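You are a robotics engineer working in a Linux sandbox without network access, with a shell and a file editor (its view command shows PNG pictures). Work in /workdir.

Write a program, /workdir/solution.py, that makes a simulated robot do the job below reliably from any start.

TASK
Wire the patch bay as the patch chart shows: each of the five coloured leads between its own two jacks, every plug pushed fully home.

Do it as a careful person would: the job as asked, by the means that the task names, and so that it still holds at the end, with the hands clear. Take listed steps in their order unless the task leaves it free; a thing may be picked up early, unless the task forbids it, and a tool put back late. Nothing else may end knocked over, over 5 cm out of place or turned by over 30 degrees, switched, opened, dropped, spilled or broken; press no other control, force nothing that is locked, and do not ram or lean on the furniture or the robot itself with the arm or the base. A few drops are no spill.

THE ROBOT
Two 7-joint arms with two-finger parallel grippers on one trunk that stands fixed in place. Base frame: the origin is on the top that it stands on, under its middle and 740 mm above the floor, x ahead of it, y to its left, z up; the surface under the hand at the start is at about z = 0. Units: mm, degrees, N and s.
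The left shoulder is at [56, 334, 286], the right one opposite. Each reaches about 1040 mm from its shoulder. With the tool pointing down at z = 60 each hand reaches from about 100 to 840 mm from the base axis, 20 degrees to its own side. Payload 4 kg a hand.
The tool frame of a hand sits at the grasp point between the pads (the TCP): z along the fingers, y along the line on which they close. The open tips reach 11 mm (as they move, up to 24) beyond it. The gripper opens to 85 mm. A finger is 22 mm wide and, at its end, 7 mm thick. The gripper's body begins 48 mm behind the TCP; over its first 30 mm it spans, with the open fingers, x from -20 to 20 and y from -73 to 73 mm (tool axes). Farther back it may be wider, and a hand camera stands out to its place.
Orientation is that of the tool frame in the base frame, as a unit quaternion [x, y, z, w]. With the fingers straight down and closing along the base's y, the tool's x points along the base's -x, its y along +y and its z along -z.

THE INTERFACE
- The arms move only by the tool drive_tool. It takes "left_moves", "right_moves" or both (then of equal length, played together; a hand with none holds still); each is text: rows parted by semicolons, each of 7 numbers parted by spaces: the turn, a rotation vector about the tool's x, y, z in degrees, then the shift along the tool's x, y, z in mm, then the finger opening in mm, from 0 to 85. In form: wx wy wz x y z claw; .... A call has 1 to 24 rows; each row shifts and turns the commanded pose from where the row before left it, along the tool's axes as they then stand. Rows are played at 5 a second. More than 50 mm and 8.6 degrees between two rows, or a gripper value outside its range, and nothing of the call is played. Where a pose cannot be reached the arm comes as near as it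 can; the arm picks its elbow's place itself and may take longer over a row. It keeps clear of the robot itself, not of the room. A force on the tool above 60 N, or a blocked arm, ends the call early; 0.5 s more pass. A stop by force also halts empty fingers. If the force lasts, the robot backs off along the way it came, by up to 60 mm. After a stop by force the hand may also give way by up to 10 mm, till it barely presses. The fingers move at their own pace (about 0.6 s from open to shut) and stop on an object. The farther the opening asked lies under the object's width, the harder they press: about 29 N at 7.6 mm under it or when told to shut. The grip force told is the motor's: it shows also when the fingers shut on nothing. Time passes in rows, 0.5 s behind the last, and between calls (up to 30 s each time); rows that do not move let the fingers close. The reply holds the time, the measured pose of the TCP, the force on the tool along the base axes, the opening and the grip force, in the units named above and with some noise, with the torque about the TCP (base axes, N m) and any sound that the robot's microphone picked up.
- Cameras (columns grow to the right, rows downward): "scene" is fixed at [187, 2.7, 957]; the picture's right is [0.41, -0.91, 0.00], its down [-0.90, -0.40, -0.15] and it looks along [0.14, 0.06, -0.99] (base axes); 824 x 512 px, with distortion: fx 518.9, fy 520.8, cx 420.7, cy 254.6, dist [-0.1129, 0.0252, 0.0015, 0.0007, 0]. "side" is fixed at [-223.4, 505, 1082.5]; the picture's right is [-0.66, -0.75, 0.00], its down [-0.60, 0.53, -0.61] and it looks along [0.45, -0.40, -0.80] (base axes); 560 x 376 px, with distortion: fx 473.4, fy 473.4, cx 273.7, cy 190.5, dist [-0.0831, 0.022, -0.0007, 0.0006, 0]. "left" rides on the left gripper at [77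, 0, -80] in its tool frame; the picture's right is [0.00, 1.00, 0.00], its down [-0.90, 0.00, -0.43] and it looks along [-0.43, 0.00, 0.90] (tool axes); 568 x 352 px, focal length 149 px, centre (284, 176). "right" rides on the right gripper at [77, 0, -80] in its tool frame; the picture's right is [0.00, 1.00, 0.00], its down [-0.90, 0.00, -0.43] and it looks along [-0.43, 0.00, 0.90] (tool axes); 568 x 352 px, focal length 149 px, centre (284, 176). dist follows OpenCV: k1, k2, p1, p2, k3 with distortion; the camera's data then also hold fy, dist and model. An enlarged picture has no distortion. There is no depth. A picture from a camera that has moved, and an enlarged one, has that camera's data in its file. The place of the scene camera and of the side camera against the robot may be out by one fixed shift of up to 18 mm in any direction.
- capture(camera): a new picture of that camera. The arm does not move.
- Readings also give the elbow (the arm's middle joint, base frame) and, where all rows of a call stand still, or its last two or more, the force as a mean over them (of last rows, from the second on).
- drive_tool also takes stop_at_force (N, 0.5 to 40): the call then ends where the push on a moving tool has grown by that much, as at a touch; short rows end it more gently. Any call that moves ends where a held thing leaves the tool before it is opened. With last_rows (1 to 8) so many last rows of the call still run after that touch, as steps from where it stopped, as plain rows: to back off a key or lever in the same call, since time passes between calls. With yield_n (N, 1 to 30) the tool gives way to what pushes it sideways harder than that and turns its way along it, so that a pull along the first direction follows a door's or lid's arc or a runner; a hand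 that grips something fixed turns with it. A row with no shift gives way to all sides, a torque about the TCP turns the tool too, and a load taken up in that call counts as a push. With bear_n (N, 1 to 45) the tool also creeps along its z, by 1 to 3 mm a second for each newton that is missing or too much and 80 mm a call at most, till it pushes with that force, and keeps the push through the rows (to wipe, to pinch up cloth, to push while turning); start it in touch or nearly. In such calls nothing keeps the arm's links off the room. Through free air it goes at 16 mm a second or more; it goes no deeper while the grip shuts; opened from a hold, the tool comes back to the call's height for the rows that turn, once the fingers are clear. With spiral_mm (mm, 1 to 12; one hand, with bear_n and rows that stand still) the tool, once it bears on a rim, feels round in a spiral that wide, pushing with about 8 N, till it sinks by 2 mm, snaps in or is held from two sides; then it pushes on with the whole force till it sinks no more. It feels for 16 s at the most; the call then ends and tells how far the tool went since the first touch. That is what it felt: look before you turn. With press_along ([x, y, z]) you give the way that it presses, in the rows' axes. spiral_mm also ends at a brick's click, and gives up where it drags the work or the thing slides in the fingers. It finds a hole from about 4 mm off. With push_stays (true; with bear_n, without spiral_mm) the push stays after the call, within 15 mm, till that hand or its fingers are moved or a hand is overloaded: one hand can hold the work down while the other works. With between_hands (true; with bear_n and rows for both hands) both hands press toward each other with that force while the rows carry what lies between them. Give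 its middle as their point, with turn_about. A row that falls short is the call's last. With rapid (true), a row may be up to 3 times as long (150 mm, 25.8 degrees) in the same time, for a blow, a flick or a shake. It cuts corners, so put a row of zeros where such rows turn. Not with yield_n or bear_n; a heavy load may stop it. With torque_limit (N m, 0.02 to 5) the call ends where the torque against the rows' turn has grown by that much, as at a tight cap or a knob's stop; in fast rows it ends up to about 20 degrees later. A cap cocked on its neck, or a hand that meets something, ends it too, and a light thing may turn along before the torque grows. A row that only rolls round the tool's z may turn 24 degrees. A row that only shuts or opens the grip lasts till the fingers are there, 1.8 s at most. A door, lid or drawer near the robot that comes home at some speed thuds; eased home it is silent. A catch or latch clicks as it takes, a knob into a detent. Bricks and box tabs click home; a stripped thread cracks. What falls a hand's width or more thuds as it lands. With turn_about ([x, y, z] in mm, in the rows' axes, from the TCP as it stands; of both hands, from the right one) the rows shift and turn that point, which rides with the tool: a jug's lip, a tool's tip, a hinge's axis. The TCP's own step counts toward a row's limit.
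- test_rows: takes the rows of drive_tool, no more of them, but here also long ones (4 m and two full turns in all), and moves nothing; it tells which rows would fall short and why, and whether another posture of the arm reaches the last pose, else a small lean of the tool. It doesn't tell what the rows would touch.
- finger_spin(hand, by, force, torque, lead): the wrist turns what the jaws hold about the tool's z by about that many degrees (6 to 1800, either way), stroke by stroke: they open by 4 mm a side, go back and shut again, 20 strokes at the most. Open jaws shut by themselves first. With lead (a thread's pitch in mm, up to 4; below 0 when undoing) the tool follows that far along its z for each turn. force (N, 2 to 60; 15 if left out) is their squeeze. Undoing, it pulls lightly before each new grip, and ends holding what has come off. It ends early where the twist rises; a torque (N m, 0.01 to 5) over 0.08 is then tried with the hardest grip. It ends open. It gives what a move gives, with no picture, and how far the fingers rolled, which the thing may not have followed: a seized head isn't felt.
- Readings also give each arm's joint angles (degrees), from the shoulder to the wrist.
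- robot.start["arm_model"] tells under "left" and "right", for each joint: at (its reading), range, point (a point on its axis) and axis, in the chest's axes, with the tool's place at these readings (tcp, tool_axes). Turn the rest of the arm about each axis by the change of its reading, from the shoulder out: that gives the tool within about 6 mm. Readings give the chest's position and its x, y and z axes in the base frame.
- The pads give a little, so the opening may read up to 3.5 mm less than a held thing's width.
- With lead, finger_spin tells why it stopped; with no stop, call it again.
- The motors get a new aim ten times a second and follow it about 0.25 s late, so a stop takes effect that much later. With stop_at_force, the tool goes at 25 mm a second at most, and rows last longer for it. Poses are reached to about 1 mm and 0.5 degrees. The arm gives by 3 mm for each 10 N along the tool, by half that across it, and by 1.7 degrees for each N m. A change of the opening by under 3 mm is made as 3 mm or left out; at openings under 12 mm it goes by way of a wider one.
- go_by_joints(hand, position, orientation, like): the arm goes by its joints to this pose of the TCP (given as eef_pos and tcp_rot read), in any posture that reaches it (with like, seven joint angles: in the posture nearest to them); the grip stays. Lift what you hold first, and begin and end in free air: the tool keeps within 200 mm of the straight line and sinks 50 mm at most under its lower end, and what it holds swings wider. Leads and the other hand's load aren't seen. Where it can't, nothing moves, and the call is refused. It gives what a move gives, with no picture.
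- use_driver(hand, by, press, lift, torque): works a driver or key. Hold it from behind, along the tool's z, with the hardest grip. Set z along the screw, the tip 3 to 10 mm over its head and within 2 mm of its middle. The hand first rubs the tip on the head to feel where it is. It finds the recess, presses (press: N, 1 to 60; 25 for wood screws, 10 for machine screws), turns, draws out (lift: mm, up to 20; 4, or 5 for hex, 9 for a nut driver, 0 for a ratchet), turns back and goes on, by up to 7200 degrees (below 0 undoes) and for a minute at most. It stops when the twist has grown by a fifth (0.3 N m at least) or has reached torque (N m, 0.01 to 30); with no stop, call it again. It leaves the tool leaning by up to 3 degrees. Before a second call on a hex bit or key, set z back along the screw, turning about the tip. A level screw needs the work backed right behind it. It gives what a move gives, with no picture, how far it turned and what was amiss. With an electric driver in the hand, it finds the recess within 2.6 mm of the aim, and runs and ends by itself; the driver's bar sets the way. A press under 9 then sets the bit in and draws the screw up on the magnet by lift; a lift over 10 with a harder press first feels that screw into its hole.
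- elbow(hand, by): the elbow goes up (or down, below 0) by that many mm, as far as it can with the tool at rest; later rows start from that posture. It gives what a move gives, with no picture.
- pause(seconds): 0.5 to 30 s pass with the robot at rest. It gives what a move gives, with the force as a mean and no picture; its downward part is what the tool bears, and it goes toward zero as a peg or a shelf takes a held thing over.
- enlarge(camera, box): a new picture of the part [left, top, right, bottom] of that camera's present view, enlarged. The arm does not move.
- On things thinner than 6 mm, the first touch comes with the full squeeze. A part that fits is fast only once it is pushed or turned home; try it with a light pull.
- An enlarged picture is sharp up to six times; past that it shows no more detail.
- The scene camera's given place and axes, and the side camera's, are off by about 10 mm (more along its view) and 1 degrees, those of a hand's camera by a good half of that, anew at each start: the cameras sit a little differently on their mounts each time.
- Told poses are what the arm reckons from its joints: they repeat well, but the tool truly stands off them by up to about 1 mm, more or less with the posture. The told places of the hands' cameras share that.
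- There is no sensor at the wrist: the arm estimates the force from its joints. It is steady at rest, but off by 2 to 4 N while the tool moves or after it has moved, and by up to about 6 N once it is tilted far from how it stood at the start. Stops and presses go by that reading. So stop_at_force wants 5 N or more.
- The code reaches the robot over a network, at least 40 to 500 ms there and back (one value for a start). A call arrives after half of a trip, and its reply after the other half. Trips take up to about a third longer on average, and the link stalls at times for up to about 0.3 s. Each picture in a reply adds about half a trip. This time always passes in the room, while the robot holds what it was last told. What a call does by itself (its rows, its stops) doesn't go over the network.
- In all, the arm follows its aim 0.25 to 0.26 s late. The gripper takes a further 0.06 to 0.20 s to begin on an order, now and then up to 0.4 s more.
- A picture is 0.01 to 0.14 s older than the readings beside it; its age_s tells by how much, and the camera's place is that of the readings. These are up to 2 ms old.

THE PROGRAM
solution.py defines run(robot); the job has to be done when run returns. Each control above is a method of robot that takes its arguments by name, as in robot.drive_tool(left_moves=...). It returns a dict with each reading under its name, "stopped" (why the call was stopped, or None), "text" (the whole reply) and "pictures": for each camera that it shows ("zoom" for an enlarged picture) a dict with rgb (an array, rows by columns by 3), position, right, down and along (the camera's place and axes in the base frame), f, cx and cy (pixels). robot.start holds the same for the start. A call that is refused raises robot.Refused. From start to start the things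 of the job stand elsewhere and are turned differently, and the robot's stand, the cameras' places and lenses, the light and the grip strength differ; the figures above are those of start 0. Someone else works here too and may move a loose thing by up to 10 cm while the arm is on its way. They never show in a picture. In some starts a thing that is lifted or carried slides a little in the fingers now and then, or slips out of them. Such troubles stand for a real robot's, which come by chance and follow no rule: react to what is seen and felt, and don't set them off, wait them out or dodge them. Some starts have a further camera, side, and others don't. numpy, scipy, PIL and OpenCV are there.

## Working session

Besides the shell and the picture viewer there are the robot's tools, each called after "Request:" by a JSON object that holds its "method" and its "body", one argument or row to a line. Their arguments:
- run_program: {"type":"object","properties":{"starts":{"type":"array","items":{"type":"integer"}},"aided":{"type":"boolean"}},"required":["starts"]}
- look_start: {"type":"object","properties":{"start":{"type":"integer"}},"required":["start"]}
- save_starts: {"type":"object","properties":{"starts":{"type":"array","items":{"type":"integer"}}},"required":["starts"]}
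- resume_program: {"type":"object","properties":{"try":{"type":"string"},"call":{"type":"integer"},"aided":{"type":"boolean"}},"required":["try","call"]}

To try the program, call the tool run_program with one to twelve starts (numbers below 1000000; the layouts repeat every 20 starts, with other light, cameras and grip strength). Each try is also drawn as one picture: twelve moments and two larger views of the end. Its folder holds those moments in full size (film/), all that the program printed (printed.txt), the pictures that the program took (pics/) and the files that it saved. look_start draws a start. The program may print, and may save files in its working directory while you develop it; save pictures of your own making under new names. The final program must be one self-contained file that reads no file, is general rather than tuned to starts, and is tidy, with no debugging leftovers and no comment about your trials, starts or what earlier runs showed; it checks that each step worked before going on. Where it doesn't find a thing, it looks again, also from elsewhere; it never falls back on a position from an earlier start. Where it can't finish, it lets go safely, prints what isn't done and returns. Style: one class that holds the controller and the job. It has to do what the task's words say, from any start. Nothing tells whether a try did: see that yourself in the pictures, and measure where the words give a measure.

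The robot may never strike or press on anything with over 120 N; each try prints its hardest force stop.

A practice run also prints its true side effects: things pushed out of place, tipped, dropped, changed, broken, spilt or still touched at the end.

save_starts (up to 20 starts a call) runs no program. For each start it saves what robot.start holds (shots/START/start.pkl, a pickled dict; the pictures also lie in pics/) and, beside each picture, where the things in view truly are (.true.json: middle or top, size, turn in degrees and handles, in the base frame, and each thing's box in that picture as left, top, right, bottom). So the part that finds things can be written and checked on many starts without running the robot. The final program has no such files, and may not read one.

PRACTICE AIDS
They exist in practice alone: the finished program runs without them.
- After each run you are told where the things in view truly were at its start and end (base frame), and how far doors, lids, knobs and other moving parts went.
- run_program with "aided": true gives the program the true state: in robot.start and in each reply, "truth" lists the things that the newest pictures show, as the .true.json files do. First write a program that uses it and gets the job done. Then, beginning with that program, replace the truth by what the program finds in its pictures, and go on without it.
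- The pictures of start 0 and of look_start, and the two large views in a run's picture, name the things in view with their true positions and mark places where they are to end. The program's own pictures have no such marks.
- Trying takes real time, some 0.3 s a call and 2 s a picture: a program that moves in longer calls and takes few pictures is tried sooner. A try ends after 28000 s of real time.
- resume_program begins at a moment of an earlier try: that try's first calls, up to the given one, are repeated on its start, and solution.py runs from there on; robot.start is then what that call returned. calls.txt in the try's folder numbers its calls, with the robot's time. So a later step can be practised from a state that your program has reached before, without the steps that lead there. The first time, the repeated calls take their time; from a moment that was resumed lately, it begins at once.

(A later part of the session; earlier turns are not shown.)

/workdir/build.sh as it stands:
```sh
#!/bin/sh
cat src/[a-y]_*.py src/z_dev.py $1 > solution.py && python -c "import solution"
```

Request:
{"method": "resume_program", "body": {
  "try": "036_start44",
  "call": 299,
  "aided": true
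}}

```text
start 44: the program ran to its end; ended at 789 s after 7 calls; force stops 0; side effects: pb red lead a is still touched; picture: runs/040_start44/film.png
truly, at the start (base frame, mm): red patch lead middle [295.0, 377.0, 2.0]; red plug middle [177.0, 345.0, 7.0], turned -64.0 degrees; red plug middle [194.0, 309.0, 7.0], turned -64.0 degrees; yellow patch lead middle [356.0, -155.0, 3.0]; yellow plug middle [235.0, -141.0, 7.0], turned -87.0 degrees; yellow plug middle [237.0, -181.0, 7.0], turned -87.0 degrees; blue patch lead middle [398.0, -231.0, 3.0]; blue plug middle [277.0, -216.0, 7.0], turned -88.0 degrees; blue plug middle [279.0, -256.0, 7.0], turned -88.0 degrees; green patch lead middle [372.0, 120.0, 3.0]; green plug middle [394.0, -1.0, 7.0], turned 25.0 degrees; green plug middle [430.0, 16.0, 7.0], turned 25.0 degrees; white patch lead middle [434.0, 251.0, 3.0]; white plug middle [333.0, 267.0, 7.0], turned -75.0 degrees; white plug middle [343.0, 228.0, 7.0], turned -75.0 degrees; patch chart middle [572.0, 73.0, 133.0], turned -90.0 degrees
truly, at the end (base frame, mm): red patch lead middle [309.0, 53.0, 187.0]; red plug middle [340.0, 1.0, 234.0], turned -22.0 degrees; red plug middle [286.0, 142.0, 60.0], turned -67.0 degrees; yellow patch lead middle [356.0, -155.0, 3.0]; yellow plug middle [235.0, -141.0, 7.0], turned -87.0 degrees; yellow plug middle [237.0, -181.0, 7.0], turned -87.0 degrees; blue patch lead middle [199.0, 66.0, 119.0]; blue plug middle [233.0, 111.0, 60.0], turned 80.0 degrees; blue plug middle [274.0, 65.0, 60.0], turned -176.0 degrees; green patch lead middle [280.0, 101.0, 124.0]; green plug middle [227.0, 73.0, 60.0], turned 152.0 degrees; green plug middle [269.0, 27.0, 60.0], turned 21.0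 degrees; white patch lead middle [198.0, 41.0, 116.0]; white plug middle [209.0, -43.0, 60.0], turned -101.0 degrees; white plug middle [280.0, 104.0, 60.0], turned 156.0 degrees; patch bay middle [248.0, 50.0, 27.0], turned -99.0 degrees
[292.6 157.2  79.6  66.    0.5 -52.5] [344.4  -9.6 259.4 -69.6   0.1 -35. ] [247.1  47.2 -98.8]
300 [292.6 157.2  79.6  66.    0.5 -52.5] [-2.4  0.2 -1.3] None
301 [304.6 184.2 100.7  65.9   0.5 -52.2] [-2.7 -4.5 -0.4] stopped in row 2 (left hand): the force on the tool changed by as much as was asked; the commanded pose now lies on the row's line, as far along as the tool got
302 [320.9 180.1 159.6  65.9   0.8 -51.5] [-3.7 -3.4 -3.7] stopped in row 3 (left hand): the force on the tool changed by as much as was asked; the commanded pose now lies on the row's line, as far along as the tool got
303 [320.3 182.1 164.4  65.1   1.1 -52.3] [-4.6 -4.6 -3.6] stopped in row 1 (left hand): the force on the tool changed by as much as was asked; the commanded pose now lies on the row's line, as far along as the tool got
304 [306.  185.4 233.9  65.5   0.9 -52. ] [-1.4  0.4 -3.4] None
305 [323.3 221.2 276.3  65.5   0.9 -52. ] [-2.9 -1.3 -2.8] None
[305 t789 r33]   LET GO HELD [(300, 23, 80, ''), (301, 23, 101, 'stop'), (302, 22, 160, 'stop'), (303, 22, 164, 'stop'), (304, 23, 234, ''), (305, 23, 276, '')]
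[[248.0, 50.0, 27.0]] set()
[306 t789 r34] END seated 7 places 0
```

```bash
cd /workdir; ./build.sh
```

```text
(no output)
```

Request:
{"method": "run_program", "body": {
  "starts": [58,59,60,61,63,66,67,68,70,73,76,77],
  "aided": true
}}

```text
start 58: the program ran to its end; ended at 1004 s after 343 calls; force stops 0; side effects: none; picture: runs/041_start58/film.png
truly, at the start (base frame, mm): red patch lead middle [451.0, 294.0, 3.0]; red plug middle [337.0, 337.0, 7.0], turned -101.0 degrees; red plug middle [330.0, 298.0, 7.0], turned -101.0 degrees; yellow patch lead middle [389.0, -172.0, 3.0]; yellow plug middle [271.0, -140.0, 7.0], turned -96.0 degrees; yellow plug middle [267.0, -179.0, 7.0], turned -96.0 degrees; blue patch lead middle [267.0, -271.0, 3.0]; blue plug middle [169.0, -198.0, 7.0], turned -117.0 degrees; blue plug middle [151.0, -234.0, 7.0], turned -117.0 degrees; green patch lead middle [478.0, 74.0, 3.0]; green plug middle [444.0, -43.0, 7.0], turned -7.0 degrees; green plug middle [484.0, -48.0, 7.0], turned -7.0 degrees; white patch lead middle [275.0, 219.0, 3.0]; white plug middle [168.0, 279.0, 7.0], turned -110.0 degrees; white plug middle [154.0, 241.0, 7.0], turned -110.0 degrees; patch chart middle [629.0, -15.0, 133.0], turned -91.0 degrees
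truly, at the end (base frame, mm): red patch lead middle [221.0, 83.0, 112.0]; red plug middle [224.0, -7.0, 60.0], turned 1.0 degrees; red plug middle [311.0, 131.0, 60.0], turned 160.0 degrees; yellow patch lead middle [216.0, 46.0, 119.0]; yellow plug middle [260.0, -57.0, 60.0], turned 26.0 degrees; yellow plug middle [265.0, 144.0, 60.0], turned -143.0 degrees; blue patch lead middle [215.0, 57.0, 112.0]; blue plug middle [291.0, 56.0, 60.0], turned 63.0 degrees; blue plug middle [254.0, 106.0, 60.0], turned -165.0 degrees; green patch lead middle [205.0, 25.0, 113.0]; green plug middle [280.0, 18.0, 60.0], turned 31.0 degrees; green plug middle [244.0, 69.0, 60.0], turned 173.0 degrees; white patch lead middle [209.0, 48.0, 118.0]; white plug middle [214.0, -45.0, 60.0], turned 48.0 degrees; white plug middle [301.0, 94.0, 60.0], turned -165.0 degrees
2.35, 2.35, 2.36, 2.36, 2.36, 2.36, 2.36, 2.36] true tilt 4 err [-0.4  0.8 -1.3]
[195 t586 r1506]   caught angle 45.0 head 36 [  3.7 -44.3]
[205 t602 r1545]   push [[-0.7, 14.1, 2.0, -0.2, -0.0]] 0 head -180 [-1.2 -0.9  0.4  0.3  0.9] 1.39 tilt 1.0 true 0 dcentre [-2.1 -0.3  0.6]
[215 t630 r1586]   push [[0.1, 17.7, 0.9, -0.1, 0.3]] 10 head 45 [ 0.  -1.1  0.1 -1.1  0.1] 1.53 tilt 1.2 true 1 dcentre [ 0.5 -0.7  0.5]
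[217 t641 r1595] WIRE white
[217 t641 r1597]  pick right cost 0.7 angle 45.0 roll 0.0 head -96 
[231 t693 r1676]  show right first right {'r': (11, 45, 45, ''), 'l': (1, 90, 45, '')} cost 4.3 heads 45/148 z 245 slant -45 swing 
[239 t708 r1717]   hang  off [-15.   14.9   8.2] tilt 3 fit 0.57 edges 2.31 [2.31, 2.31, 2.31, 2.31, 2.31, 2.31, 2.31, 2.31] true tilt 3 err [0.1 1.4 2.2]
[243 t721 r1755]   hang  off [-0.8 -0.4 -0.3] tilt 3 fit 0.54 edges 2.18 [1.43, 1.48, 1.49, 1.58, 2.18, 2.18, 2.18, 2.18] true tilt 3 err [-0.6  1.   2. ]
[245 t736 r1767]   caught angle 45.0 head 148 [ -0.9 -42.5]
[255 t752 r1796]   push [[0.0, 16.6, 1.4, 0.1, -0.2]] 11 head 60 [ 1.6 -1.   1.8  0.6  0.6] 1.72 tilt 0.9 true 1 dcentre [ 1.  -1.4  1.1]
[265 t778 r1835]   push [[0.0, 12.6, 1.7, -0.3, -0.2]] 1 head 105 [ 0.5 -0.1  0.9  0.7 -0.2] 1.49 tilt 0.6 true 1 dcentre [-2.1 -0.5 -0.5]
[267 t789 r1842] WIRE yellow
[270 t796 r1848]  pick right cost 0.7 angle 45.0 roll 0.0 head -79 swing
[278 t808 r1858]   BAY True [ 4.5 -2.6  0.4] 0.49
[286 t848 r1913]  show right first right {'r': (5, 45, 45, ''), 'l': (6, 165, 45, '')} cost 2.0 heads 45/148 z 165 slant -45 swing 
[293 t862 r1936]   hang  off [6.6 5.6 9.7] tilt 4 fit 0.90 edges 2.37 [2.37, 2.37, 2.37, 2.37, 2.37, 2.37, 2.37, 2.37] true tilt 3 err [-0.4  1.5  1.7]
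[297 t869 r1952]   hang  off [-0.  -0.2 -0.2] tilt 4 fit 0.98 edges 2.30 [2.3, 2.3, 2.3, 2.3, 2.3, 2.3, 2.3, 2.3] true tilt 3 err [-0.9  1.1  1.5]
[299 t883 r1962]   caught angle 45.0 head 148 [ -3.6 -42.7]
[309 t898 r1996]   push [[-0.1, 18.2, 2.3, 0.2, -0.1]] 5 head 45 [ 1.1 -1.   2.7  0.6 -0.4] 1.54 tilt 0.6 true 0 dcentre [ 0.5 -0.4  1.2]
[319 t924 r2034]   push [[-0.4, 10.8, 2.0, 0.3, 0.4]] 6 head 165 [ 0.5 -0.6 -0.4  1.7  0.5] 1.16 tilt 2.1 true 1 dcentre [-1.7 -1.3 -0.9]
[336 t991 r2084]   BEGIN FAILED left False [ 95.5 149.1 259.7 -17.8  -0.2  34.9] [ 82.4 145.4 233.6 -29.6   0.   35. ] None
[337 t991 r2088] inspect 3:0/0.72 8:-3/0.59 2:0/0.70 7:0/0.60 0:0/0.77 10:0/0.67 11:-3/0.58 1:0/0.59 5:0/0.82 6:0/0.83   
[342 t1004 r2097] END seated 10 places 5

start 59: the program ran to its end; ended at 1819 s after 671 calls; force stops 0; side effects: none; picture: runs/041_start59/film.png
truly, at the start (base frame, mm): red patch lead middle [348.0, 322.0, 3.0]; red plug middle [228.0, 344.0, 7.0], turned -91.0 degrees; red plug middle [227.0, 304.0, 7.0], turned -91.0 degrees; yellow patch lead middle [219.0, -132.0, 3.0]; yellow plug middle [114.0, -70.0, 7.0], turned -111.0 degrees; yellow plug middle [99.0, -107.0, 7.0], turned -111.0 degrees; blue patch lead middle [245.0, -217.0, 3.0]; blue plug middle [127.0, -186.0, 7.0], turned -96.0 degrees; blue plug middle [123.0, -225.0, 7.0], turned -96.0 degrees; green patch lead middle [385.0, 155.0, 3.0]; green plug middle [366.0, 35.0, 7.0], turned 1.0 degrees; green plug middle [406.0, 35.0, 7.0], turned 1.0 degrees; white patch lead middle [180.0, 189.0, 3.0]; white plug middle [64.0, 186.0, 7.0], turned -90.0 degrees; white plug middle [64.0, 146.0, 7.0], turned -90.0 degrees; patch chart middle [568.0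, -1.0, 133.0], turned -94.0 degrees
truly, at the end (base frame, mm): red patch lead middle [220.0, 69.0, 99.0]; red plug middle [245.0, -18.0, 60.0], turned -15.0 degrees; red plug middle [295.0, 137.0, 60.0], turned 149.0 degrees; yellow patch lead middle [270.0, 62.0, 93.0]; yellow plug middle [249.0, 127.0, 70.0], turned 124.0 degrees; yellow plug middle [292.0, -57.0, 60.0], turned 109.0 degrees; blue patch lead middle [302.0, 131.0, 130.0]; blue plug middle [247.0, 99.0, 60.0], turned -50.0 degrees; blue plug middle [294.0, 60.0, 60.0], turned 22.0 degrees; green patch lead middle [220.0, 22.0, 89.0]; green plug middle [293.0, 20.0, 60.0], turned -39.0 degrees; green plug middle [246.0, 60.0, 60.0], turned 117.0 degrees; white patch lead middle [220.0, 35.0, 106.0]; white plug middle [244.0, -57.0, 60.0], turned 31.0 degrees; white plug middle [295.0, 98.0, 60.0], turned -124.0 degrees; patch bay middle [270.0, 40.0, 27.0], turned -91.0 degrees
 1.07 edges 1.77 [1.62, 1.76, 1.76, 1.76, 1.77, 1.77, 1.77, 1.77] true tilt 65 err [-1.5 -1.3 -2.5]
[566 t1564 r3304]   hang NONE off [-10.9   3.9 -11.3] tilt 45 fit 0.49 edges 1.15 [1.04, 1.06, 1.06, 1.06, 1.11, 1.15, 1.15, 1.15] true tilt 65 err [-15.1   3.5 -16.3]
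[567 t1573 r3311]   CATCH FAILED [(559, 40, 371, ''), (561, 40, 371, ''), (563, 40, 368, ''), (565, 40, 312, ''), (567, 40, 372, '')]
[571 t1595 r3340]   LAID DOWN [ -4.7 136.6 206.9]
[571 t1595 r3340] WIRE yellow
[576 t1601 r3348] survey left [223. -38.]  
[582 t1611 r3362] survey left [-227.  -39.]  
[588 t1627 r3377] survey left [ 42. 127.]  y[117,76,8,-171,3] y[-4,135,13,161,-13]
[588 t1627 r3378]  pick left cost 0.7 angle 45.0 roll 4.0 head 160 
[601 t1670 r3437]  show left first left {'l': (6, 165, 45, ''), 'r': (5, 30, 45, '')} cost 5.2 heads 165/21 z 165 slant -45  
[608 t1682 r3467]   hang  off [-13.6  17.8 -59.1] tilt 14 fit 0.14 edges 1.33 [1.18, 1.21, 1.26, 1.26, 1.27, 1.32, 1.33, 1.33] true tilt 66 err [ 22.2   1.  -74.8]
[612 t1692 r3487]   hang NONE off [ -2.9  -3.4 -16.2] tilt 37 fit 0.18 edges 1.21 [1.04, 1.1, 1.12, 1.16, 1.17, 1.19, 1.19, 1.21] true tilt 66 err [ 15.6  -1.5 -89.3]
[613 t1698 r3491]   CATCH FAILED [(605, 40, 285, ''), (607, 40, 284, ''), (609, 40, 167, ''), (611, 40, 169, ''), (613, 40, 285, '')]
[615 t1704 r3500]  show left first right {'r': (5, 30, 45, ''), 'l': (6, 165, 45, '')} cost 5.2 heads 161/30 z 183 slant -45  
[622 t1716 r3529]   hang  off [-32.1  17.1   8.8] tilt 66 fit 1.00 edges 1.43 [1.34, 1.34, 1.34, 1.35, 1.35, 1.42, 1.42, 1.43] true tilt 66 err [-1.9 -1.3 -2.3]
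[626 t1727 r3545]   hang  off [1.4 0.7 0.7] tilt 66 fit 1.07 edges 1.72 [0.96, 1.0, 1.0, 1.02, 1.02, 1.72, 1.72, 1.72] true tilt 66 err [-0.5 -0.6 -1.5]
[628 t1737 r3554]   caught angle 45.0 head 30 [ 45.1 -61.5]
[638 t1752 r3588]   push [[-0.4, 17.3, 0.7, -0.2, -0.2]] 5 head 30 [ 0.3  0.7  2.5 -3.2 -0.1] 1.29 tilt 3.1 true 3 dcentre [1.1 0.8 0.7]
[652 t1781 r3661]   PUSH FAILED [[2.6, 26.4, 1.5, -0.1, 0.8], [1.0, 32.6, 3.7, 0.2, -0.1]] 6 head 165 [ 0.5  0.6  0.3  1.2 -0.2] 1.40 tilt 1.3 true 0 dcentre [-0.2  1.3  1.6]
[665 t1802 r3732]   PUSH FAILED [[2.8, 28.6, 5.4, 0.3, -0.8], [1.4, 33.9, 4.7, 0.7, -0.6]] 6 head 165 [-1.5  0.7 -2.4  1.2 -0.4] 1.45 tilt 1.0 true 1 dcentre [0.2 1.2 0.7]
[668 t1805 r3744]   LINE UP FAILED 6 [272.7  42.4 -90.2] [18.0, -1.77, 0.07] [-1.7  1.  -3.3  1.9 -0.6] 1.38 tilt 1.8 true 2 dcentre [0.1 1.9 0.8] 13.7
DEV CAP
[671 t1818 r3769] END seated 9 places 11

start 60: the program ran to its end; ended at 1496 s after 546 calls; force stops 1, the hardest at 60 N; side effects: none; picture: runs/041_start60/film.png
truly, at the start (base frame, mm): red patch lead middle [388.0, 320.0, 3.0]; red plug middle [269.0, 342.0, 7.0], turned -91.0 degrees; red plug middle [268.0, 302.0, 7.0], turned -91.0 degrees; yellow patch lead middle [241.0, -40.0, 3.0]; yellow plug middle [135.0, -101.0, 7.0], turned -51.0 degrees; yellow plug middle [161.0, -132.0, 7.0], turned -52.0 degrees; blue patch lead middle [389.0, -238.0, 3.0]; blue plug middle [269.0, -214.0, 7.0], turned -92.0 degrees; blue plug middle [268.0, -254.0, 7.0], turned -92.0 degrees; green patch lead middle [419.0, 118.0, 3.0]; green plug middle [399.0, -2.0, 7.0], turned 0.0 degrees; green plug middle [439.0, -2.0, 7.0], turned 0.0 degrees; white patch lead middle [228.0, 190.0, 3.0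]; white plug middle [172.0, 159.0, 7.0], turned -108.0 degrees; white plug middle [159.0, 121.0, 7.0], turned -108.0 degrees; patch chart middle [609.0, -27.0, 133.0], turned -89.0 degrees
truly, at the end (base frame, mm): red patch lead middle [347.0, 78.0, 113.0]; red plug middle [349.0, 144.0, 60.0], turned 161.0 degrees; red plug middle [298.0, -11.0, 60.0], turned -46.0 degrees; yellow patch lead middle [302.0, 45.0, 126.0]; yellow plug middle [345.0, -52.0, 60.0], turned 16.0 degrees; yellow plug middle [301.0, 144.0, 60.0], turned -119.0 degrees; blue patch lead middle [274.0, 57.0, 141.0]; blue plug middle [300.0, 105.0, 60.0], turned -150.0 degrees; blue plug middle [347.0, 65.0, 60.0], turned 59.0 degrees; green patch lead middle [276.0, 26.0, 93.0]; green plug middle [346.0, 26.0, 60.0], turned -76.0 degrees; green plug middle [299.0, 66.0, 60.0], turned 145.0 degrees; white patch lead middle [319.0, 45.0, 102.0]; white plug middle [297.0, -51.0, 60.0], turned 1.0 degrees; white plug middle [348.0, 104.0, 61.0], turned -162.0 degrees
, 2.41] true tilt 1 err [-0.7 -0.1 -0.4]
[433 t1195 r2740]   caught angle 45.0 head 30 [  1.7 -46.2]
[438 t1202 r2753]   HOLD  [-1.9  0.   0.8 19.7  0.5] 1.27 tilt 19.7 true 23 dcentre [-2.2  0.4  2.3]
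[438 t1202 r2753]   LINE UP FAILED 6 [320.4  46.1 -92.2] [41.0, 1.06, 0.16] [-1.9  0.   0.8 19.7  0.5] 1.27 tilt 19.7 true 23 dcentre [-2.2  0.4  2.3] 13.9
[438 t1202 r2753]   HAND OVER
[443 t1221 r2777]  show right first right {'r': (5, 15, 45, ''), 'l': (6, 165, 45, '')} cost 0.4 heads 15/162 z 245 slant -45  
[450 t1233 r2799]   hang  off [-2.1  8.  20.7] tilt 23 fit 0.83 edges 2.33 [2.33, 2.33, 2.33, 2.33, 2.33, 2.33, 2.33, 2.33] true tilt 23 err [-1.   0.8  0.5]
[454 t1243 r2815]   hang  off [-1.3 -0.2 -0.5] tilt 23 fit 0.82 edges 2.49 [2.48, 2.48, 2.48, 2.48, 2.48, 2.48, 2.48, 2.49] true tilt 23 err [-2.2  0.5 -0. ]
[456 t1254 r2825]   caught angle 45.0 head 162 [-20.3 -49.4]
[466 t1269 r2860]   push [[-0.4, 14.9, 0.6, -0.1, -0.2]] 5 head 15 [1.9 0.7 0.6 1.4 0.5] 1.43 tilt 1.5 true 1 dcentre [-0.2  0.4  2. ]
[476 t1296 r2907]   push [[0.7, 16.9, 1.2, 0.7, 0.3]] 6 head 165 [-0.9 -0.2 -0.   0.6  0.6] 1.21 tilt 0.7 true 0 dcentre [-2.4 -0.4  1.2]
[489 t1337 r2948] inspect 8:0/0.58 3:0/0.41 2:0/0.67 7:0/0.63 0:0/0.73 10:0/0.61 11:0/0.44 1:28/0.39 5:0/0.78 6:0/0.73   {1: np.float64(28.0)}
[489 t1337 r2948] WIRE white
[489 t1337 r2948]   PULL 1
[489 t1337 r2949]  pick left cost 1.0 angle 45.0 roll -80.0 head 171 
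[496 t1367 r3005]   TAKE FAILED [(492, 22, 130, ''), (493, 23, 114, ''), (494, 6, 114, ''), (495, 23, 115, ''), (496, 23, 257, '')] [347.6 104.2  99.    0.  -90. ]
[508 t1398 r3036] inspect 8:0/0.51 3:0/0.47 2:0/0.68 7:0/0.77 0:0/0.60 10:0/0.68 11:0/0.60 5:0/0.89 6:0/0.94 1:19/0.38   {1: np.float64(19.0)}
[508 t1398 r3036] WIRE white
[508 t1398 r3036]   PULL 1
[508 t1398 r3038]  pick left cost 4.6 angle 35.0 roll -12.0 head 103 swing
    !! call 515 stopped in row 1 (left hand): the force on the tool passed its limit at 60 N (the readings are from after the stop); the commanded pose is now the measured one
[517 t1422 r3078]   TAKE FAILED [(513, 23, 125, ''), (514, 23, 105, ''), (515, 7, 109, 'stop'), (516, 23, 109, ''), (517, 23, 258, '')] [347.7 104.   90.    0.  -90. ]
[532 t1456 r3111] inspect 8:0/0.36 3:0/0.47 2:0/0.66 7:0/0.66 0:0/0.72 10:0/0.47 11:0/0.50 5:0/0.78 6:0/0.85 1:0/0.37   
[543 t1482 r3140] inspect 8:0/0.41 3:0/0.51 2:0/0.64 7:0/0.78 0:0/0.77 10:0/0.56 11:0/0.60 5:0/0.91 6:0/0.93 1:0/0.33   
[546 t1496 r3149] END seated 10 places 9

start 61: the program ran to its end; ended at 1218 s after 399 calls; force stops 0; side effects: none; picture: runs/041_start61/film.png
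truly, at the start (base frame, mm): red patch lead middle [521.0, 441.0, 3.0]; red plug middle [476.0, 532.0, 7.0], turned -172.0 degrees; red plug middle [437.0, 526.0, 7.0], turned -172.0 degrees; yellow patch lead middle [305.0, 82.0, 3.0]; yellow plug middle [218.0, 167.0, 7.0], turned -125.0 degrees; yellow plug middle [195.0, 135.0, 7.0], turned -125.0 degrees; blue patch lead middle [218.0, 52.0, 3.0]; blue plug middle [122.0, 127.0, 7.0], turned -118.0 degrees; blue plug middle [103.0, 91.0, 7.0], turned -118.0 degrees; green patch lead middle [533.0, 132.0, 3.0]; green plug middle [428.0, 69.0, 7.0], turned -49.0 degrees; green plug middle [455.0, 39.0, 7.0], turned -49.0 degrees; white patch lead middle [545.0, 294.0, 3.0]; white plug middle [524.0, 414.0, 7.0], turned -161.0 degrees; white plug middle [486.0, 401.0, 7.0], turned -159.0 degrees; patch chart middle [574.0, -30.0, 133.0], turned -134.0 degrees
truly, at the end (base frame, mm): red patch lead middle [393.0, 255.0, 96.0]; red plug middle [456.0, 313.0, 60.0], turned 169.0 degrees; red plug middle [319.0, 224.0, 61.0], turned 179.0 degrees; yellow patch lead middle [342.0, 264.0, 138.0]; yellow plug middle [331.0, 164.0, 60.0], turned 91.0 degrees; yellow plug middle [419.0, 344.0, 60.0], turned -165.0 degrees; blue patch lead middle [342.0, 271.0, 130.0]; blue plug middle [406.0, 253.0, 60.0], turned 38.0 degrees; blue plug middle [394.0, 314.0, 60.0], turned -166.0 degrees; green patch lead middle [319.0, 238.0, 134.0]; green plug middle [381.0, 223.0, 60.0], turned 52.0 degrees; green plug middle [369.0, 284.0, 60.0], turned -177.0 degrees; white patch lead middle [394.0, 222.0, 83.0]; white plug middle [431.0, 283.0, 60.0], turned -60.0 degrees; white plug middle [294.0, 195.0, 60.0], turned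 -32.0 degrees
gle 45.0 head 21 [  1.7 -47.1]
[262 t827 r1875]   push [[-0.7, 13.0, 1.9, 0.3, -0.0]] 8 head -135 [-0.9  0.3 -0.3  0.3  0.2] 1.35 tilt 0.6 true 1 dcentre [ 0.1  0.1 -1. ]
[273 t855 r1913]   push [[1.6, 10.6, 1.9, 0.1, 0.3], [-1.1, 10.4, 1.4, 0.3, -0.2]] 3 head 60 [-0.2  0.3  0.4  0.  -0.8] 1.29 tilt 0.9 true 1 dcentre [-0.1  0.2  1.6]
[275 t867 r1926] WIRE blue
[275 t867 r1931]  pick right cost 1.1 angle 45.0 roll 0.0 head -78 swing
[291 t929 r2003]  show right first right {'r': (2, 75, 45, ''), 'l': (7, -120, 45, '')} cost 3.1 heads 35/-104 z 245 slant -45 swing 
[298 t941 r2026]   hang  off [18.7 13.2 11.5] tilt 2 fit 0.63 edges 2.17 [2.03, 2.03, 2.17, 2.17, 2.17, 2.17, 2.17, 2.17] true tilt 3 err [ 0.3  2.7 -0.5]
[302 t952 r2049]   hang  off [ 0.3 -0.8  0.7] tilt 2 fit 0.74 edges 2.11 [2.11, 2.11, 2.11, 2.11, 2.11, 2.11, 2.11, 2.11] true tilt 3 err [0.7 1.9 0.2]
[304 t966 r2059]   caught angle 45.0 head -104 [ -2.2 -45.9]
[316 t986 r2102]   push [[8.7, 18.0, 7.5, -0.0, -0.5], [0.1, 9.0, 2.5, 0.4, -1.3], [-1.8, 10.7, 2.1, -0.3, -0.4]] 2 head 75 [ 1.7 -0.1  2.1  0.7  0.5] 1.50 tilt 1.2 true 1 dcentre [ 0.2 -0.3  1.1]
[328 t1017 r2147]   push [[0.2, 17.8, 1.7, -0.5, 0.0]] 7 head -120 [-0.7 -0.2 -0.1 -0.1 -0. ] 1.40 tilt 0.4 true 1 dcentre [ 0.   0.2 -0.8]
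[330 t1029 r2155] WIRE yellow
[330 t1029 r2156]  pick left cost 1.3 angle 55.0 roll 0.0 head -85 swing
    !! refused after call 343 go_by_joints it found no way there; nothing moved {'position': [448.5, 259.29, 544.2], 'like': [15.14, 4.71, 43.8, 75.92, -49.3, 103.48, -91.68]}
[346 t1080 r2222]  show left first left {'l': (6, -120, 55, ''), 'r': (5, 60, 45, '')} cost 1.0 heads -120/61 z 245 slant -45 swing 
[354 t1096 r2278]   hang  off [ 3.7 22.  11.7] tilt 3 fit 1.08 edges 2.37 [2.37, 2.37, 2.37, 2.37, 2.37, 2.37, 2.37, 2.37] true tilt 3 err [ 0.3  0.8 -1.3]
[358 t1110 r2305]   hang  off [-2.  -0.1 -0.5] tilt 2 fit 1.12 edges 2.32 [2.32, 2.32, 2.32, 2.32, 2.32, 2.32, 2.32, 2.32] true tilt 3 err [-1.5  0.8 -1.8]
[360 t1123 r2321]   caught angle 45.0 head 20 [ -1.  -48.1]
[370 t1142 r2365]   push [[0.4, 16.9, 3.0, 0.1, -0.2]] 6 head -120 [-1.4 -0.1 -0.   1.3 -0.2] 1.16 tilt 1.2 true 3 dcentre [-0.1 -0.  -0. ]
[380 t1169 r2414]   push [[0.7, 8.0, 3.6, -0.1, -0.2]] 5 head 60 [-0.2  0.1 -0.7  1.  -0.2] 1.43 tilt 0.9 true 0 dcentre [0.1 0.2 1.2]
[397 t1212 r2462] inspect 11:-3/0.91 1:-2/0.73 0:-1/0.74 10:0/0.71 8:0/0.71 3:0/0.88 2:0/0.86 7:0/0.71 6:0/0.81 5:0/0.95   
[398 t1218 r2467] END seated 10 places 6

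start 63: the program ran to its end; ended at 1047 s after 342 calls; force stops 0; side effects: none; picture: runs/041_start63/film.png
truly, at the start (base frame, mm): red patch lead middle [367.0, 328.0, 3.0]; red plug middle [245.0, 336.0, 7.0], turned -84.0 degrees; red plug middle [249.0, 296.0, 7.0], turned -84.0 degrees; yellow patch lead middle [367.0, -161.0, 3.0]; yellow plug middle [248.0, -136.0, 7.0], turned -93.0 degrees; yellow plug middle [246.0, -175.0, 7.0], turned -93.0 degrees; blue patch lead middle [259.0, -231.0, 3.0]; blue plug middle [144.0, -191.0, 7.0], turned -100.0 degrees; blue plug middle [137.0, -231.0, 7.0], turned -100.0 degrees; green patch lead middle [414.0, 123.0, 3.0]; green plug middle [370.0, 9.0, 7.0], turned -11.0 degrees; green plug middle [410.0, 1.0, 7.0], turned -11.0 degrees; white patch lead middle [321.0, 249.0, 3.0]; white plug middle [200.0, 257.0, 7.0], turned -84.0 degrees; white plug middle [204.0, 217.0, 7.0], turned -84.0 degrees; patch chart middle [586.0, 68.0, 133.0], turned -91.0 degrees
truly, at the end (base frame, mm): red patch lead middle [185.0, 69.0, 108.0]; red plug middle [222.0, -18.0, 60.0], turned -33.0 degrees; red plug middle [250.0, 143.0, 60.0], turned 161.0 degrees; yellow patch lead middle [273.0, 54.0, 87.0]; yellow plug middle [202.0, 136.0, 60.0], turned -148.0 degrees; yellow plug middle [274.0, -51.0, 60.0], turned 24.0 degrees; blue patch lead middle [187.0, 53.0, 88.0]; blue plug middle [259.0, 65.0, 60.0], turned 46.0 degrees; blue plug middle [207.0, 98.0, 60.0], turned 175.0 degrees; green patch lead middle [213.0, 84.0, 98.0]; green plug middle [212.0, 59.0, 60.0], turned -92.0 degrees; green plug middle [264.0, 27.0, 60.0], turned 108.0 degrees; white patch lead middle [227.0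, 19.0, 165.0]; white plug middle [254.0, 104.0, 60.0], turned 112.0 degrees; white plug middle [226.0, -57.0, 60.0], turned -98.0 degrees
ue 4 dcentre [ 0.5 -1.5  1.3]
[215 t667 r1592]   push [[3.4, 27.1, 4.5, 0.6, 0.4], [1.9, 31.8, 4.3, 0.8, 0.2], [-0.7, 33.2, 2.9, 0.8, -0.2]] 6 head 120 [ 0.5 -0.7 -0.1  1.2 -0.3] 1.48 tilt 1.4 true 1 dcentre [-2.3 -0.5 -0.1]
[217 t678 r1603] WIRE red
[217 t678 r1605]  pick left cost 0.9 angle 55.0 roll 0.0 head -91 
    !! refused after call 229 go_by_joints it found no way there; nothing moved {'position': [382.73, 98.54, 544.2], 'like': [-28.11, 20.48, -53.05, 62.12, -29.6, 103.08, -97.68]}
[232 t743 r1702]  show left first left {'l': (0, 150, 55, ''), 'r': (10, 30, 35, '')} cost 4.8 heads 150/40 z 245 slant -45 swing 
[239 t758 r1743]   hang  off [ 11.1 -12.3   8.1] tilt 3 fit 1.05 edges 2.18 [2.18, 2.18, 2.18, 2.18, 2.18, 2.18, 2.18, 2.18] true tilt 3 err [-0.8  0.8 -0.9]
[243 t772 r1767]   hang  off [-0.2 -0.1  0.1] tilt 4 fit 1.14 edges 2.34 [1.31, 2.34, 2.34, 2.34, 2.34, 2.34, 2.34, 2.34] true tilt 3 err [-0.5  0.9 -0.8]
[245 t784 r1776]   caught angle 35.0 head 40 [  2.3 -33.7]
[255 t801 r1809]   push [[-0.4, 14.0, 2.0, -0.1, -0.1]] 0 head 150 [-2.7 -0.6  0.5  0.1  0.6] 1.34 tilt 0.7 true 1 dcentre [-2.4 -1.   0.4]
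[265 t830 r1849]   push [[0.5, 20.1, 1.9, -0.3, 0.1]] 10 head 30 [-0.4 -0.4 -0.7  0.9 -0.8] 1.51 tilt 1.4 true 1 dcentre [ 0.4 -0.5  1.5]
[267 t841 r1863] WIRE white
[270 t848 r1870]  pick left cost 0.8 angle 45.0 roll 0.0 head -91 swing
    !! refused after call 282 go_by_joints it found no way there; nothing moved {'position': [255.66, 137.91, 510.02], 'like': [-46.26, 23.28, -98.86, 73.1, -6.55, 107.6, 12.29]}
[287 t906 r1939]  show left first right {'r': (11, 15, 45, ''), 'l': (1, 105, 45, '')} cost 4.9 heads 125/15 z 251 slant -45 swing 
[294 t920 r1959]   hang  off [-22.   -7.3  12. ] tilt 4 fit 0.93 edges 2.52 [2.52, 2.52, 2.52, 2.52, 2.52, 2.52, 2.52, 2.52] true tilt 3 err [ 0.5  1.2 -0.8]
[298 t930 r1989]   hang  off [-0.8 -0.2 -0. ] tilt 3 fit 1.17 edges 2.77 [2.77, 2.77, 2.77, 2.77, 2.77, 2.77, 2.77, 2.77] true tilt 3 err [-0.3  0.9 -0.8]
[300 t945 r2001]   caught angle 45.0 head 15 [  3.1 -46.7]
[310 t962 r2030]   push [[-0.5, 15.4, 1.7, 0.4, -0.5]] 11 head 15 [-0.3 -1.1 -0.1 -0.1  0.3] 1.38 tilt 0.2 true 0 dcentre [ 0.3 -0.8  1. ]
[320 t989 r2070]   push [[0.5, 21.2, 3.1, 0.1, 0.3]] 1 head 105 [-2.1 -0.2 -1.7 -0.2  0. ] 1.31 tilt 0.5 true 1 dcentre [-2.6 -0.1  0.3]
[335 t1032 r2115] inspect 2:0/0.66 7:0/0.46 8:0/0.76 3:0/0.79 5:0/0.85 6:0/0.94 0:0/0.89 10:0/0.79 11:0/0.57 1:0/0.56   
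[339 t1046 r2124] END seated 10 places 5

start 66: the program ran to its end; ended at 1242 s after 446 calls; force stops 0; side effects: pb case was pushed out of place; picture: runs/041_start66/film.png
truly, at the start (base frame, mm): red patch lead middle [358.0, 310.0, 3.0]; red plug middle [243.0, 353.0, 7.0], turned -101.0 degrees; red plug middle [236.0, 314.0, 7.0], turned -101.0 degrees; yellow patch lead middle [229.0, -5.0, 3.0]; yellow plug middle [108.0, -23.0, 7.0], turned -72.0 degrees; yellow plug middle [121.0, -61.0, 7.0], turned -72.0 degrees; blue patch lead middle [351.0, -140.0, 3.0]; blue plug middle [230.0, -128.0, 7.0], turned -86.0 degrees; blue plug middle [232.0, -168.0, 7.0], turned -86.0 degrees; green patch lead middle [403.0, 100.0, 3.0]; green plug middle [408.0, -22.0, 7.0], turned 12.0 degrees; green plug middle [447.0, -14.0, 7.0], turned 12.0 degrees; white patch lead middle [247.0, 179.0, 3.0]; white plug middle [129.0, 146.0, 7.0], turned -65.0 degrees; white plug middle [146.0, 110.0, 7.0], turned -65.0 degrees; patch bay middle [308.0, 36.0, 28.0], turned -89.0 degrees
truly, at the end (base frame, mm): red patch lead middle [327.0, -128.0, 172.0]; red plug middle [252.0, -87.0, 73.0], turned -138.0 degrees; red plug middle [384.0, -182.0, 64.0], turned 40.0 degrees; yellow patch lead middle [228.0, -3.0, 3.0]; yellow plug middle [108.0, -23.0, 7.0], turned -72.0 degrees; yellow plug middle [121.0, -61.0, 7.0], turned -70.0 degrees; blue patch lead middle [306.0, -94.0, 136.0]; blue plug middle [310.0, -157.0, 64.0], turned -76.0 degrees; blue plug middle [363.0, -124.0, 69.0], turned 40.0 degrees; green patch lead middle [313.0, -91.0, 161.0]; green plug middle [326.0, -112.0, 69.0], turned 122.0 degrees; green plug middle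 [274.0, -144.0, 64.0], turned -63.0 degrees; white patch lead middle [282.0, -52.0, 64.0]; white plug middle [249.0, -61.0, 7.0], turned 11.0 degrees; white plug middle [294.0, -135.0, 64.0], turned -120.0 degrees; patch bay middle [301.0, -125.0, 33.0], turned 161.0 degrees
91,8,-72,-3]
[306 t894 r2132] survey left [-180. -170.]  y[54,-193,8,-70,-2] y[91,-182,7,-68,-2]
[312 t907 r2149] survey left [ 180. -170.]  w[167,-47,64,74,0] y[91,-178,8,-70,4] y[54,-190,7,-72,1]
[318 t918 r2173] survey left [167. -47.]  w[166,-48,67,73,13] y[52,-190,7,-74,0] y[91,-178,8,-70,-4]
[319 t932 r2180]  pick left cost 2.3 angle 55.0 roll 16.0 head 77 swing
[331 t965 r2220]   TAKE FAILED [(325, 23, 134, ''), (328, 24, 113, ''), (329, 24, 113, ''), (330, 23, 248, ''), (331, 23, 260, '')] [ 264.3 -129.8   63.7  344.5    0.7]
[337 t971 r2237] survey left [166. -48.]  w[165,-47,67,74,11] y[52,-190,7,-74,-1] y[89,-179,7,-72,-1]
[337 t971 r2237] WIRE white
[344 t989 r2264] survey left [165. -47.]  w[166,-47,62,71,-2] y[52,-190,7,-74,-1] y[89,-179,7,-72,-1]
[344 t989 r2266]  pick left cost 3.3 angle 55.0 roll -4.0 head 72 
[351 t1011 r2295]   NOT SIGHTED [] None
[357 t1025 r2339] survey left [166. -47.]  y[52,-189,8,-74,-3] y[90,-178,8,-71,-4]
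[357 t1025 r2339] WIRE yellow
[357 t1025 r2341]  pick left cost 1.2 angle 55.0 roll 0.0 head -71 
[368 t1064 r2410]   TAKE FAILED [(364, 23, 49, ''), (365, 22, 49, ''), (366, 23, 55, 'stop'), (367, 23, 55, 'stop'), (368, 23, 260, '')] [130.9 -58.6   7.1 199.4  -0.4]
[374 t1069 r2424] survey left [  90. -178.]  w[166,-42,67,68,-1] y[91,-179,8,-70,4] y[54,-191,8,-74,-4]
[374 t1069 r2424] WIRE yellow
[374 t1069 r2425]  pick left cost 3.0 angle 55.0 roll 8.0 head -74 
[384 t1099 r2457]   TAKE FAILED [(378, 23, 106, ''), (381, 23, 45, ''), (382, 23, 34, 'stop'), (383, 23, 34, ''), (384, 23, 261, '')] [118.4 -21.4   7.2 197.3  -0.5]
[390 t1104 r2480] survey left [  54. -191.]  w[167,-38,66,64,-1] y[54,-191,8,-73,-4] y[91,-180,8,-70,-2]
[390 t1104 r2480] WIRE yellow
[390 t1104 r2482]  pick left cost 7.0 angle 55.0 roll -4.0 head -70 
[399 t1138 r2523]   TAKE FAILED [(394, 23, 109, ''), (396, 23, 50, ''), (397, 23, 49, 'stop'), (398, 23, 50, ''), (399, 23, 259, '')] [130.7 -58.6   7.1 199.4   0.4]
[405 t1143 r2549] survey left [  91. -180.]  w[167,-38,66,64,-1] y[54,-191,9,-73,-5] y[91,-179,7,-70,0]
[429 t1207 r2631] inspect    
[429 t1207 r2631] WIRE white
[435 t1216 r2653] survey left [167. -38.]  w[154,-113,47,-91,-74] y[90,-178,8,-72,-4] y[53,-190,7,-73,-2]
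[435 t1216 r2653]  pick left cost 0.1 angle 45.0 roll 0.0 head -91 
[440 t1234 r2665]   NOT SIGHTED [] None
[446 t1241 r2686] survey left [ 154. -113.]  w[154,-112,48,59,-92] y[54,-190,8,-74,-4] y[91,-179,8,-72,-4]
DEV CAP
[446 t1241 r2686] END seated 6 places 11

start 67: the program ran to its end; ended at 1062 s after 321 calls; force stops 0; side effects: none; picture: runs/041_start67/film.png
truly, at the start (base frame, mm): red patch lead middle [539.0, 453.0, 3.0]; red plug middle [481.0, 556.0, 7.0], turned -150.0 degrees; red plug middle [446.0, 536.0, 7.0], turned -150.0 degrees; yellow patch lead middle [213.0, 90.0, 7.0]; yellow plug middle [170.0, 205.0, 7.0], turned -150.0 degrees; yellow plug middle [132.0, 181.0, 7.0], turned -150.0 degrees; blue patch lead middle [183.0, 92.0, 3.0]; blue plug middle [79.0, 155.0, 7.0], turned -110.0 degrees; blue plug middle [64.0, 117.0, 7.0], turned -114.0 degrees; green patch lead middle [496.0, 160.0, 3.0]; green plug middle [395.0, 92.0, 7.0], turned -47.0 degrees; green plug middle [422.0, 63.0, 7.0], turned -47.0 degrees; white patch lead middle [584.0, 352.0, 3.0]; white plug middle [501.0, 441.0, 7.0], turned -128.0 degrees; white plug middle [476.0, 410.0, 7.0], turned -128.0 degrees; patch chart middle [528.0, -39.0, 133.0], turned -128.0 degrees
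truly, at the end (base frame, mm): red patch lead middle [419.0, 213.0, 96.0]; red plug middle [477.0, 275.0, 60.0], turned 178.0 degrees; red plug middle [326.0, 212.0, 60.0], turned 54.0 degrees; yellow patch lead middle [353.0, 248.0, 138.0]; yellow plug middle [327.0, 150.0, 60.0], turned -8.0 degrees; yellow plug middle [446.0, 312.0, 60.0], turned -177.0 degrees; blue patch lead middle [364.0, 264.0, 144.0]; blue plug middle [416.0, 287.0, 60.0], turned -105.0 degrees; blue plug middle [417.0, 225.0, 60.0], turned 21.0 degrees; green patch lead middle [326.0, 231.0, 119.0]; green plug middle [387.0, 200.0, 60.0], turned 15.0 degrees; green plug middle [386.0, 262.0, 61.0], turned 173.0 degrees; white patch lead middle [352.0, 256.0, 123.0]; white plug middle [296.0, 187.0, 60.0], turned 79.0 degrees; white plug middle [447.0, 250.0, 60.0], turned -159.0 degrees; patch chart middle [528.0, -39.0, 133.0], turned -128.0 degrees
24, 2.24, 2.24, 2.24] true tilt 3 err [ 1.  -1.3 -1.1]
[179 t631 r1585]   caught angle 45.0 head 23 [ -1.6 -48.2]
[189 t652 r1623]   push [[0.4, 17.9, 1.2, 0.1, -0.0]] 1 head -105 [-0.2  0.3  1.4  0.8 -0.6] 1.43 tilt 0.8 true 2 dcentre [-0.8  0.2  1. ]
[199 t685 r1669]   push [[0.2, 9.9, 1.5, 0.3, 0.2]] 11 head 45 [-0.6  0.7 -0.5  0.1  0.4] 1.51 tilt 0.5 true 0 dcentre [0.9 1.7 0.1]
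[201 t697 r1677] WIRE blue
[201 t697 r1685]  pick right cost 0.7 angle 45.0 roll 0.0 head -63 
[215 t758 r1759]  show right first right {'r': (2, 75, 45, ''), 'l': (7, -120, 45, '')} cost 2.9 heads 35/-122 z 245 slant -45 swing 
[223 t775 r1779]   hang  off [ 3.  37.  22.2] tilt 1 fit 0.54 edges 2.12 [2.12, 2.12, 2.12, 2.12, 2.12, 2.12, 2.12, 2.12] true tilt 4 err [-1.1  0.6  0.2]
[227 t786 r1795]   hang  off [ 0.2 -0.5  0.8] tilt 3 fit 0.71 edges 2.18 [2.18, 2.18, 2.18, 2.18, 2.18, 2.18, 2.18, 2.18] true tilt 4 err [-1.4  0.2  1. ]
[229 t798 r1803]   caught angle 45.0 head -122 [ -0.9 -45.2]
[239 t817 r1839]   push [[0.6, 10.3, 1.2, 0.0, -0.4]] 2 head 75 [-0.4  0.7  0.8  0.4 -0.8] 1.47 tilt 0.7 true 1 dcentre [0.  1.5 1.2]
[249 t844 r1882]   push [[0.7, 19.4, 2.0, 0.2, -0.2]] 7 head -120 [-0.1 -0.1 -0.6  2.   0.7] 1.44 tilt 2.1 true 1 dcentre [-1.1  0.1 -0.1]
[251 t856 r1891] WIRE yellow
[251 t856 r1892]  pick left cost 1.5 angle 55.0 roll 0.0 head -99 swing
[267 t903 r1939]   WORK FREE True (array([137., -67.]), np.False_) calls 3 [ 290.1 -142.3  197.8]
[268 t909 r1949]   LIFT True [  77.3   84.8  359.7 -166.3    0.1   35.3] None [0.2, 1.6, 0.1] 14.0
[271 t926 r1973]  show left first left {'l': (6, -120, 55, ''), 'r': (5, 60, 45, '')} cost 1.6 heads -120/43 z 245 slant -45 swing 
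[278 t940 r1993]   hang  off [25.6 -6.7  8.8] tilt 4 fit 1.07 edges 2.21 [2.21, 2.21, 2.21, 2.21, 2.21, 2.21, 2.21, 2.21] true tilt 3 err [-0.2 -0.8 -0.2]
[282 t949 r2004]   hang  off [ 0.2 -0.2 -0.1] tilt 3 fit 1.12 edges 2.45 [2.45, 2.45, 2.45, 2.45, 2.45, 2.45, 2.45, 2.45] true tilt 3 err [ 0.  -1.1 -0.3]
[284 t959 r2011]   caught angle 45.0 head 43 [  3.3 -46.2]
[294 t979 r2047]   push [[-0.4, 16.6, 1.6, -0.2, -0.0]] 6 head -120 [ 0.  -0.1  0.8  1.9  0.5] 1.32 tilt 2.1 true 4 dcentre [-1.2 -0.3  0.9]
[304 t1010 r2091]   push [[0.3, 11.5, 3.8, 0.0, -0.5]] 5 head 45 [-0.8  0.8 -1.1  0.2  0.3] 1.37 tilt 0.2 true 0 dcentre [ 0.4  1.4 -0. ]
[320 t1056 r2133] inspect 8:0/0.72 3:0/0.90 0:0/0.87 10:0/0.84 1:0/0.75 11:-3/0.91 2:0/0.74 7:0/0.66 6:0/0.83 5:0/0.92   
[321 t1062 r2137] END seated 10 places 5

start 68: the program ran to its end; ended at 1270 s after 439 calls; force stops 0; side effects: none; picture: runs/041_start68/film.png
truly, at the start (base frame, mm): red patch lead middle [511.0, 418.0, 3.0]; red plug middle [462.0, 529.0, 7.0], turned -146.0 degrees; red plug middle [428.0, 507.0, 7.0], turned -146.0 degrees; yellow patch lead middle [267.0, 207.0, 3.0]; yellow plug middle [163.0, 269.0, 7.0], turned -111.0 degrees; yellow plug middle [148.0, 232.0, 7.0], turned -112.0 degrees; blue patch lead middle [191.0, 16.0, 3.0]; blue plug middle [138.0, 125.0, 7.0], turned -145.0 degrees; blue plug middle [106.0, 102.0, 7.0], turned -145.0 degrees; green patch lead middle [481.0, 166.0, 3.0]; green plug middle [382.0, 95.0, 7.0], turned -45.0 degrees; green plug middle [410.0, 67.0, 7.0], turned -45.0 degrees; white patch lead middle [418.0, 394.0, 4.0]; white plug middle [322.0, 430.0, 7.0], turned -126.0 degrees; white plug middle [299.0, 398.0, 7.0],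 turned -126.0 degrees; patch chart middle [527.0, -20.0, 133.0], turned -131.0 degrees
truly, at the end (base frame, mm): red patch lead middle [436.0, 206.0, 91.0]; red plug middle [469.0, 282.0, 60.0], turned -159.0 degrees; red plug middle [341.0, 181.0, 60.0], turned 26.0 degrees; yellow patch lead middle [424.0, 208.0, 101.0]; yellow plug middle [429.0, 309.0, 60.0], turned -162.0 degrees; yellow plug middle [358.0, 121.0, 60.0], turned 20.0 degrees; blue patch lead middle [363.0, 232.0, 104.0]; blue plug middle [424.0, 218.0, 60.0], turned -26.0 degrees; blue plug middle [407.0, 277.0, 60.0], turned -162.0 degrees; green patch lead middle [341.0, 192.0, 100.0]; green plug middle [402.0, 185.0, 60.0], turned -5.0 degrees; green plug middle [385.0, 245.0, 60.0], turned -159.0 degrees; white patch lead middle [407.0, 172.0, 86.0]; white plug middle [446.0, 250.0, 60.0], turned -139.0 degrees; white plug middle [319.0, 148.0, 60.0], turned 155.0 degrees; patch chart middle [527.0, -20.0, 133.0], turned -131.0 degrees
5  0.8  0.7 -0.9 -0. ] 1.45 tilt 0.6 true 1 dcentre [-1.4  0.8  0.5]
[298 t897 r2001]   push [[3.5, 12.2, 3.6, -0.2, -0.2], [0.8, 12.0, 4.3, -0.1, -0.6]] 2 head 90 [ 0.1 -0.3 -0.6  0.4  0.6] 1.25 tilt 1.0 true 1 dcentre [ 0.6 -0.   1.4]
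[300 t908 r2016] WIRE yellow
[300 t908 r2017]  pick right cost 2.7 angle 55.0 roll 0.0 head -61 swing
[355 t1030 r2233]   WORK FREE True (array([135.6, -39.3]), np.True_) calls 43 [334.1  28.4 267.8]
[357 t1042 r2253]  show right first right {'r': (5, -30, 55, ''), 'l': (6, -150, 45, '')} cost 5.6 heads 10/-150 z 245 slant -45  
[364 t1058 r2312]   hang  off [ 61.8 -22.1 -18. ] tilt 23 fit 0.71 edges 1.63 [1.57, 1.57, 1.57, 1.63, 1.63, 1.63, 1.63, 1.63] true tilt 26 err [22.4 -3.8 12.8]
[368 t1071 r2349]   hang  off [-20.    9.4 -11.8] tilt 27 fit 0.97 edges 2.28 [1.7, 2.28, 2.28, 2.28, 2.28, 2.28, 2.28, 2.28] true tilt 27 err [-0.6 -1.2  0.3]
[372 t1084 r2374]   hang  off [-0.4  0.3 -1. ] tilt 26 fit 0.96 edges 2.37 [2.37, 2.37, 2.37, 2.37, 2.37, 2.37, 2.37, 2.37] true tilt 26 err [-0.9 -1.   0.3]
[374 t1098 r2388]   caught angle 45.0 head -130 [ 19.7 -57.2]
[379 t1106 r2408]   HOLD NONE [ -1.   -0.2   2.5 -24.6   1.7] 0.80 tilt 24.9 true 59 dcentre [-4.  -0.2  9.3]
[381 t1108 r2413]   HOLD NONE [-7.6  0.6 -5.6  5.7  1.1] 0.78 tilt 5.6 true 59 dcentre [-7.8  0.5 -2.3]
[381 t1108 r2413]   LINE UP FAILED 5 [ 381.8  246.  -139.9] [33.0, -1.34, 0.13] [-7.6  0.6 -5.6  5.7  1.1] 0.78 tilt 5.6 true 59 dcentre [-7.8  0.5 -2.3] 14.1
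[381 t1108 r2413]   HAND OVER
[386 t1130 r2448]  show left first left {'l': (6, -135, 45, ''), 'r': (5, 60, 45, '')} cost 0.5 heads -135/42 z 245 slant -45  
[396 t1156 r2487]   hang  off [-2.1 -5.7  9. ] tilt 8 fit 1.03 edges 2.32 [2.32, 2.32, 2.32, 2.32, 2.32, 2.32, 2.32, 2.32] true tilt 9 err [ 0.4 -0.5 -2.9]
[400 t1167 r2516]   hang  off [1.3 0.4 1.3] tilt 9 fit 1.09 edges 2.29 [2.29, 2.29, 2.29, 2.29, 2.29, 2.29, 2.29, 2.29] true tilt 9 err [ 1.7 -0.1 -1.6]
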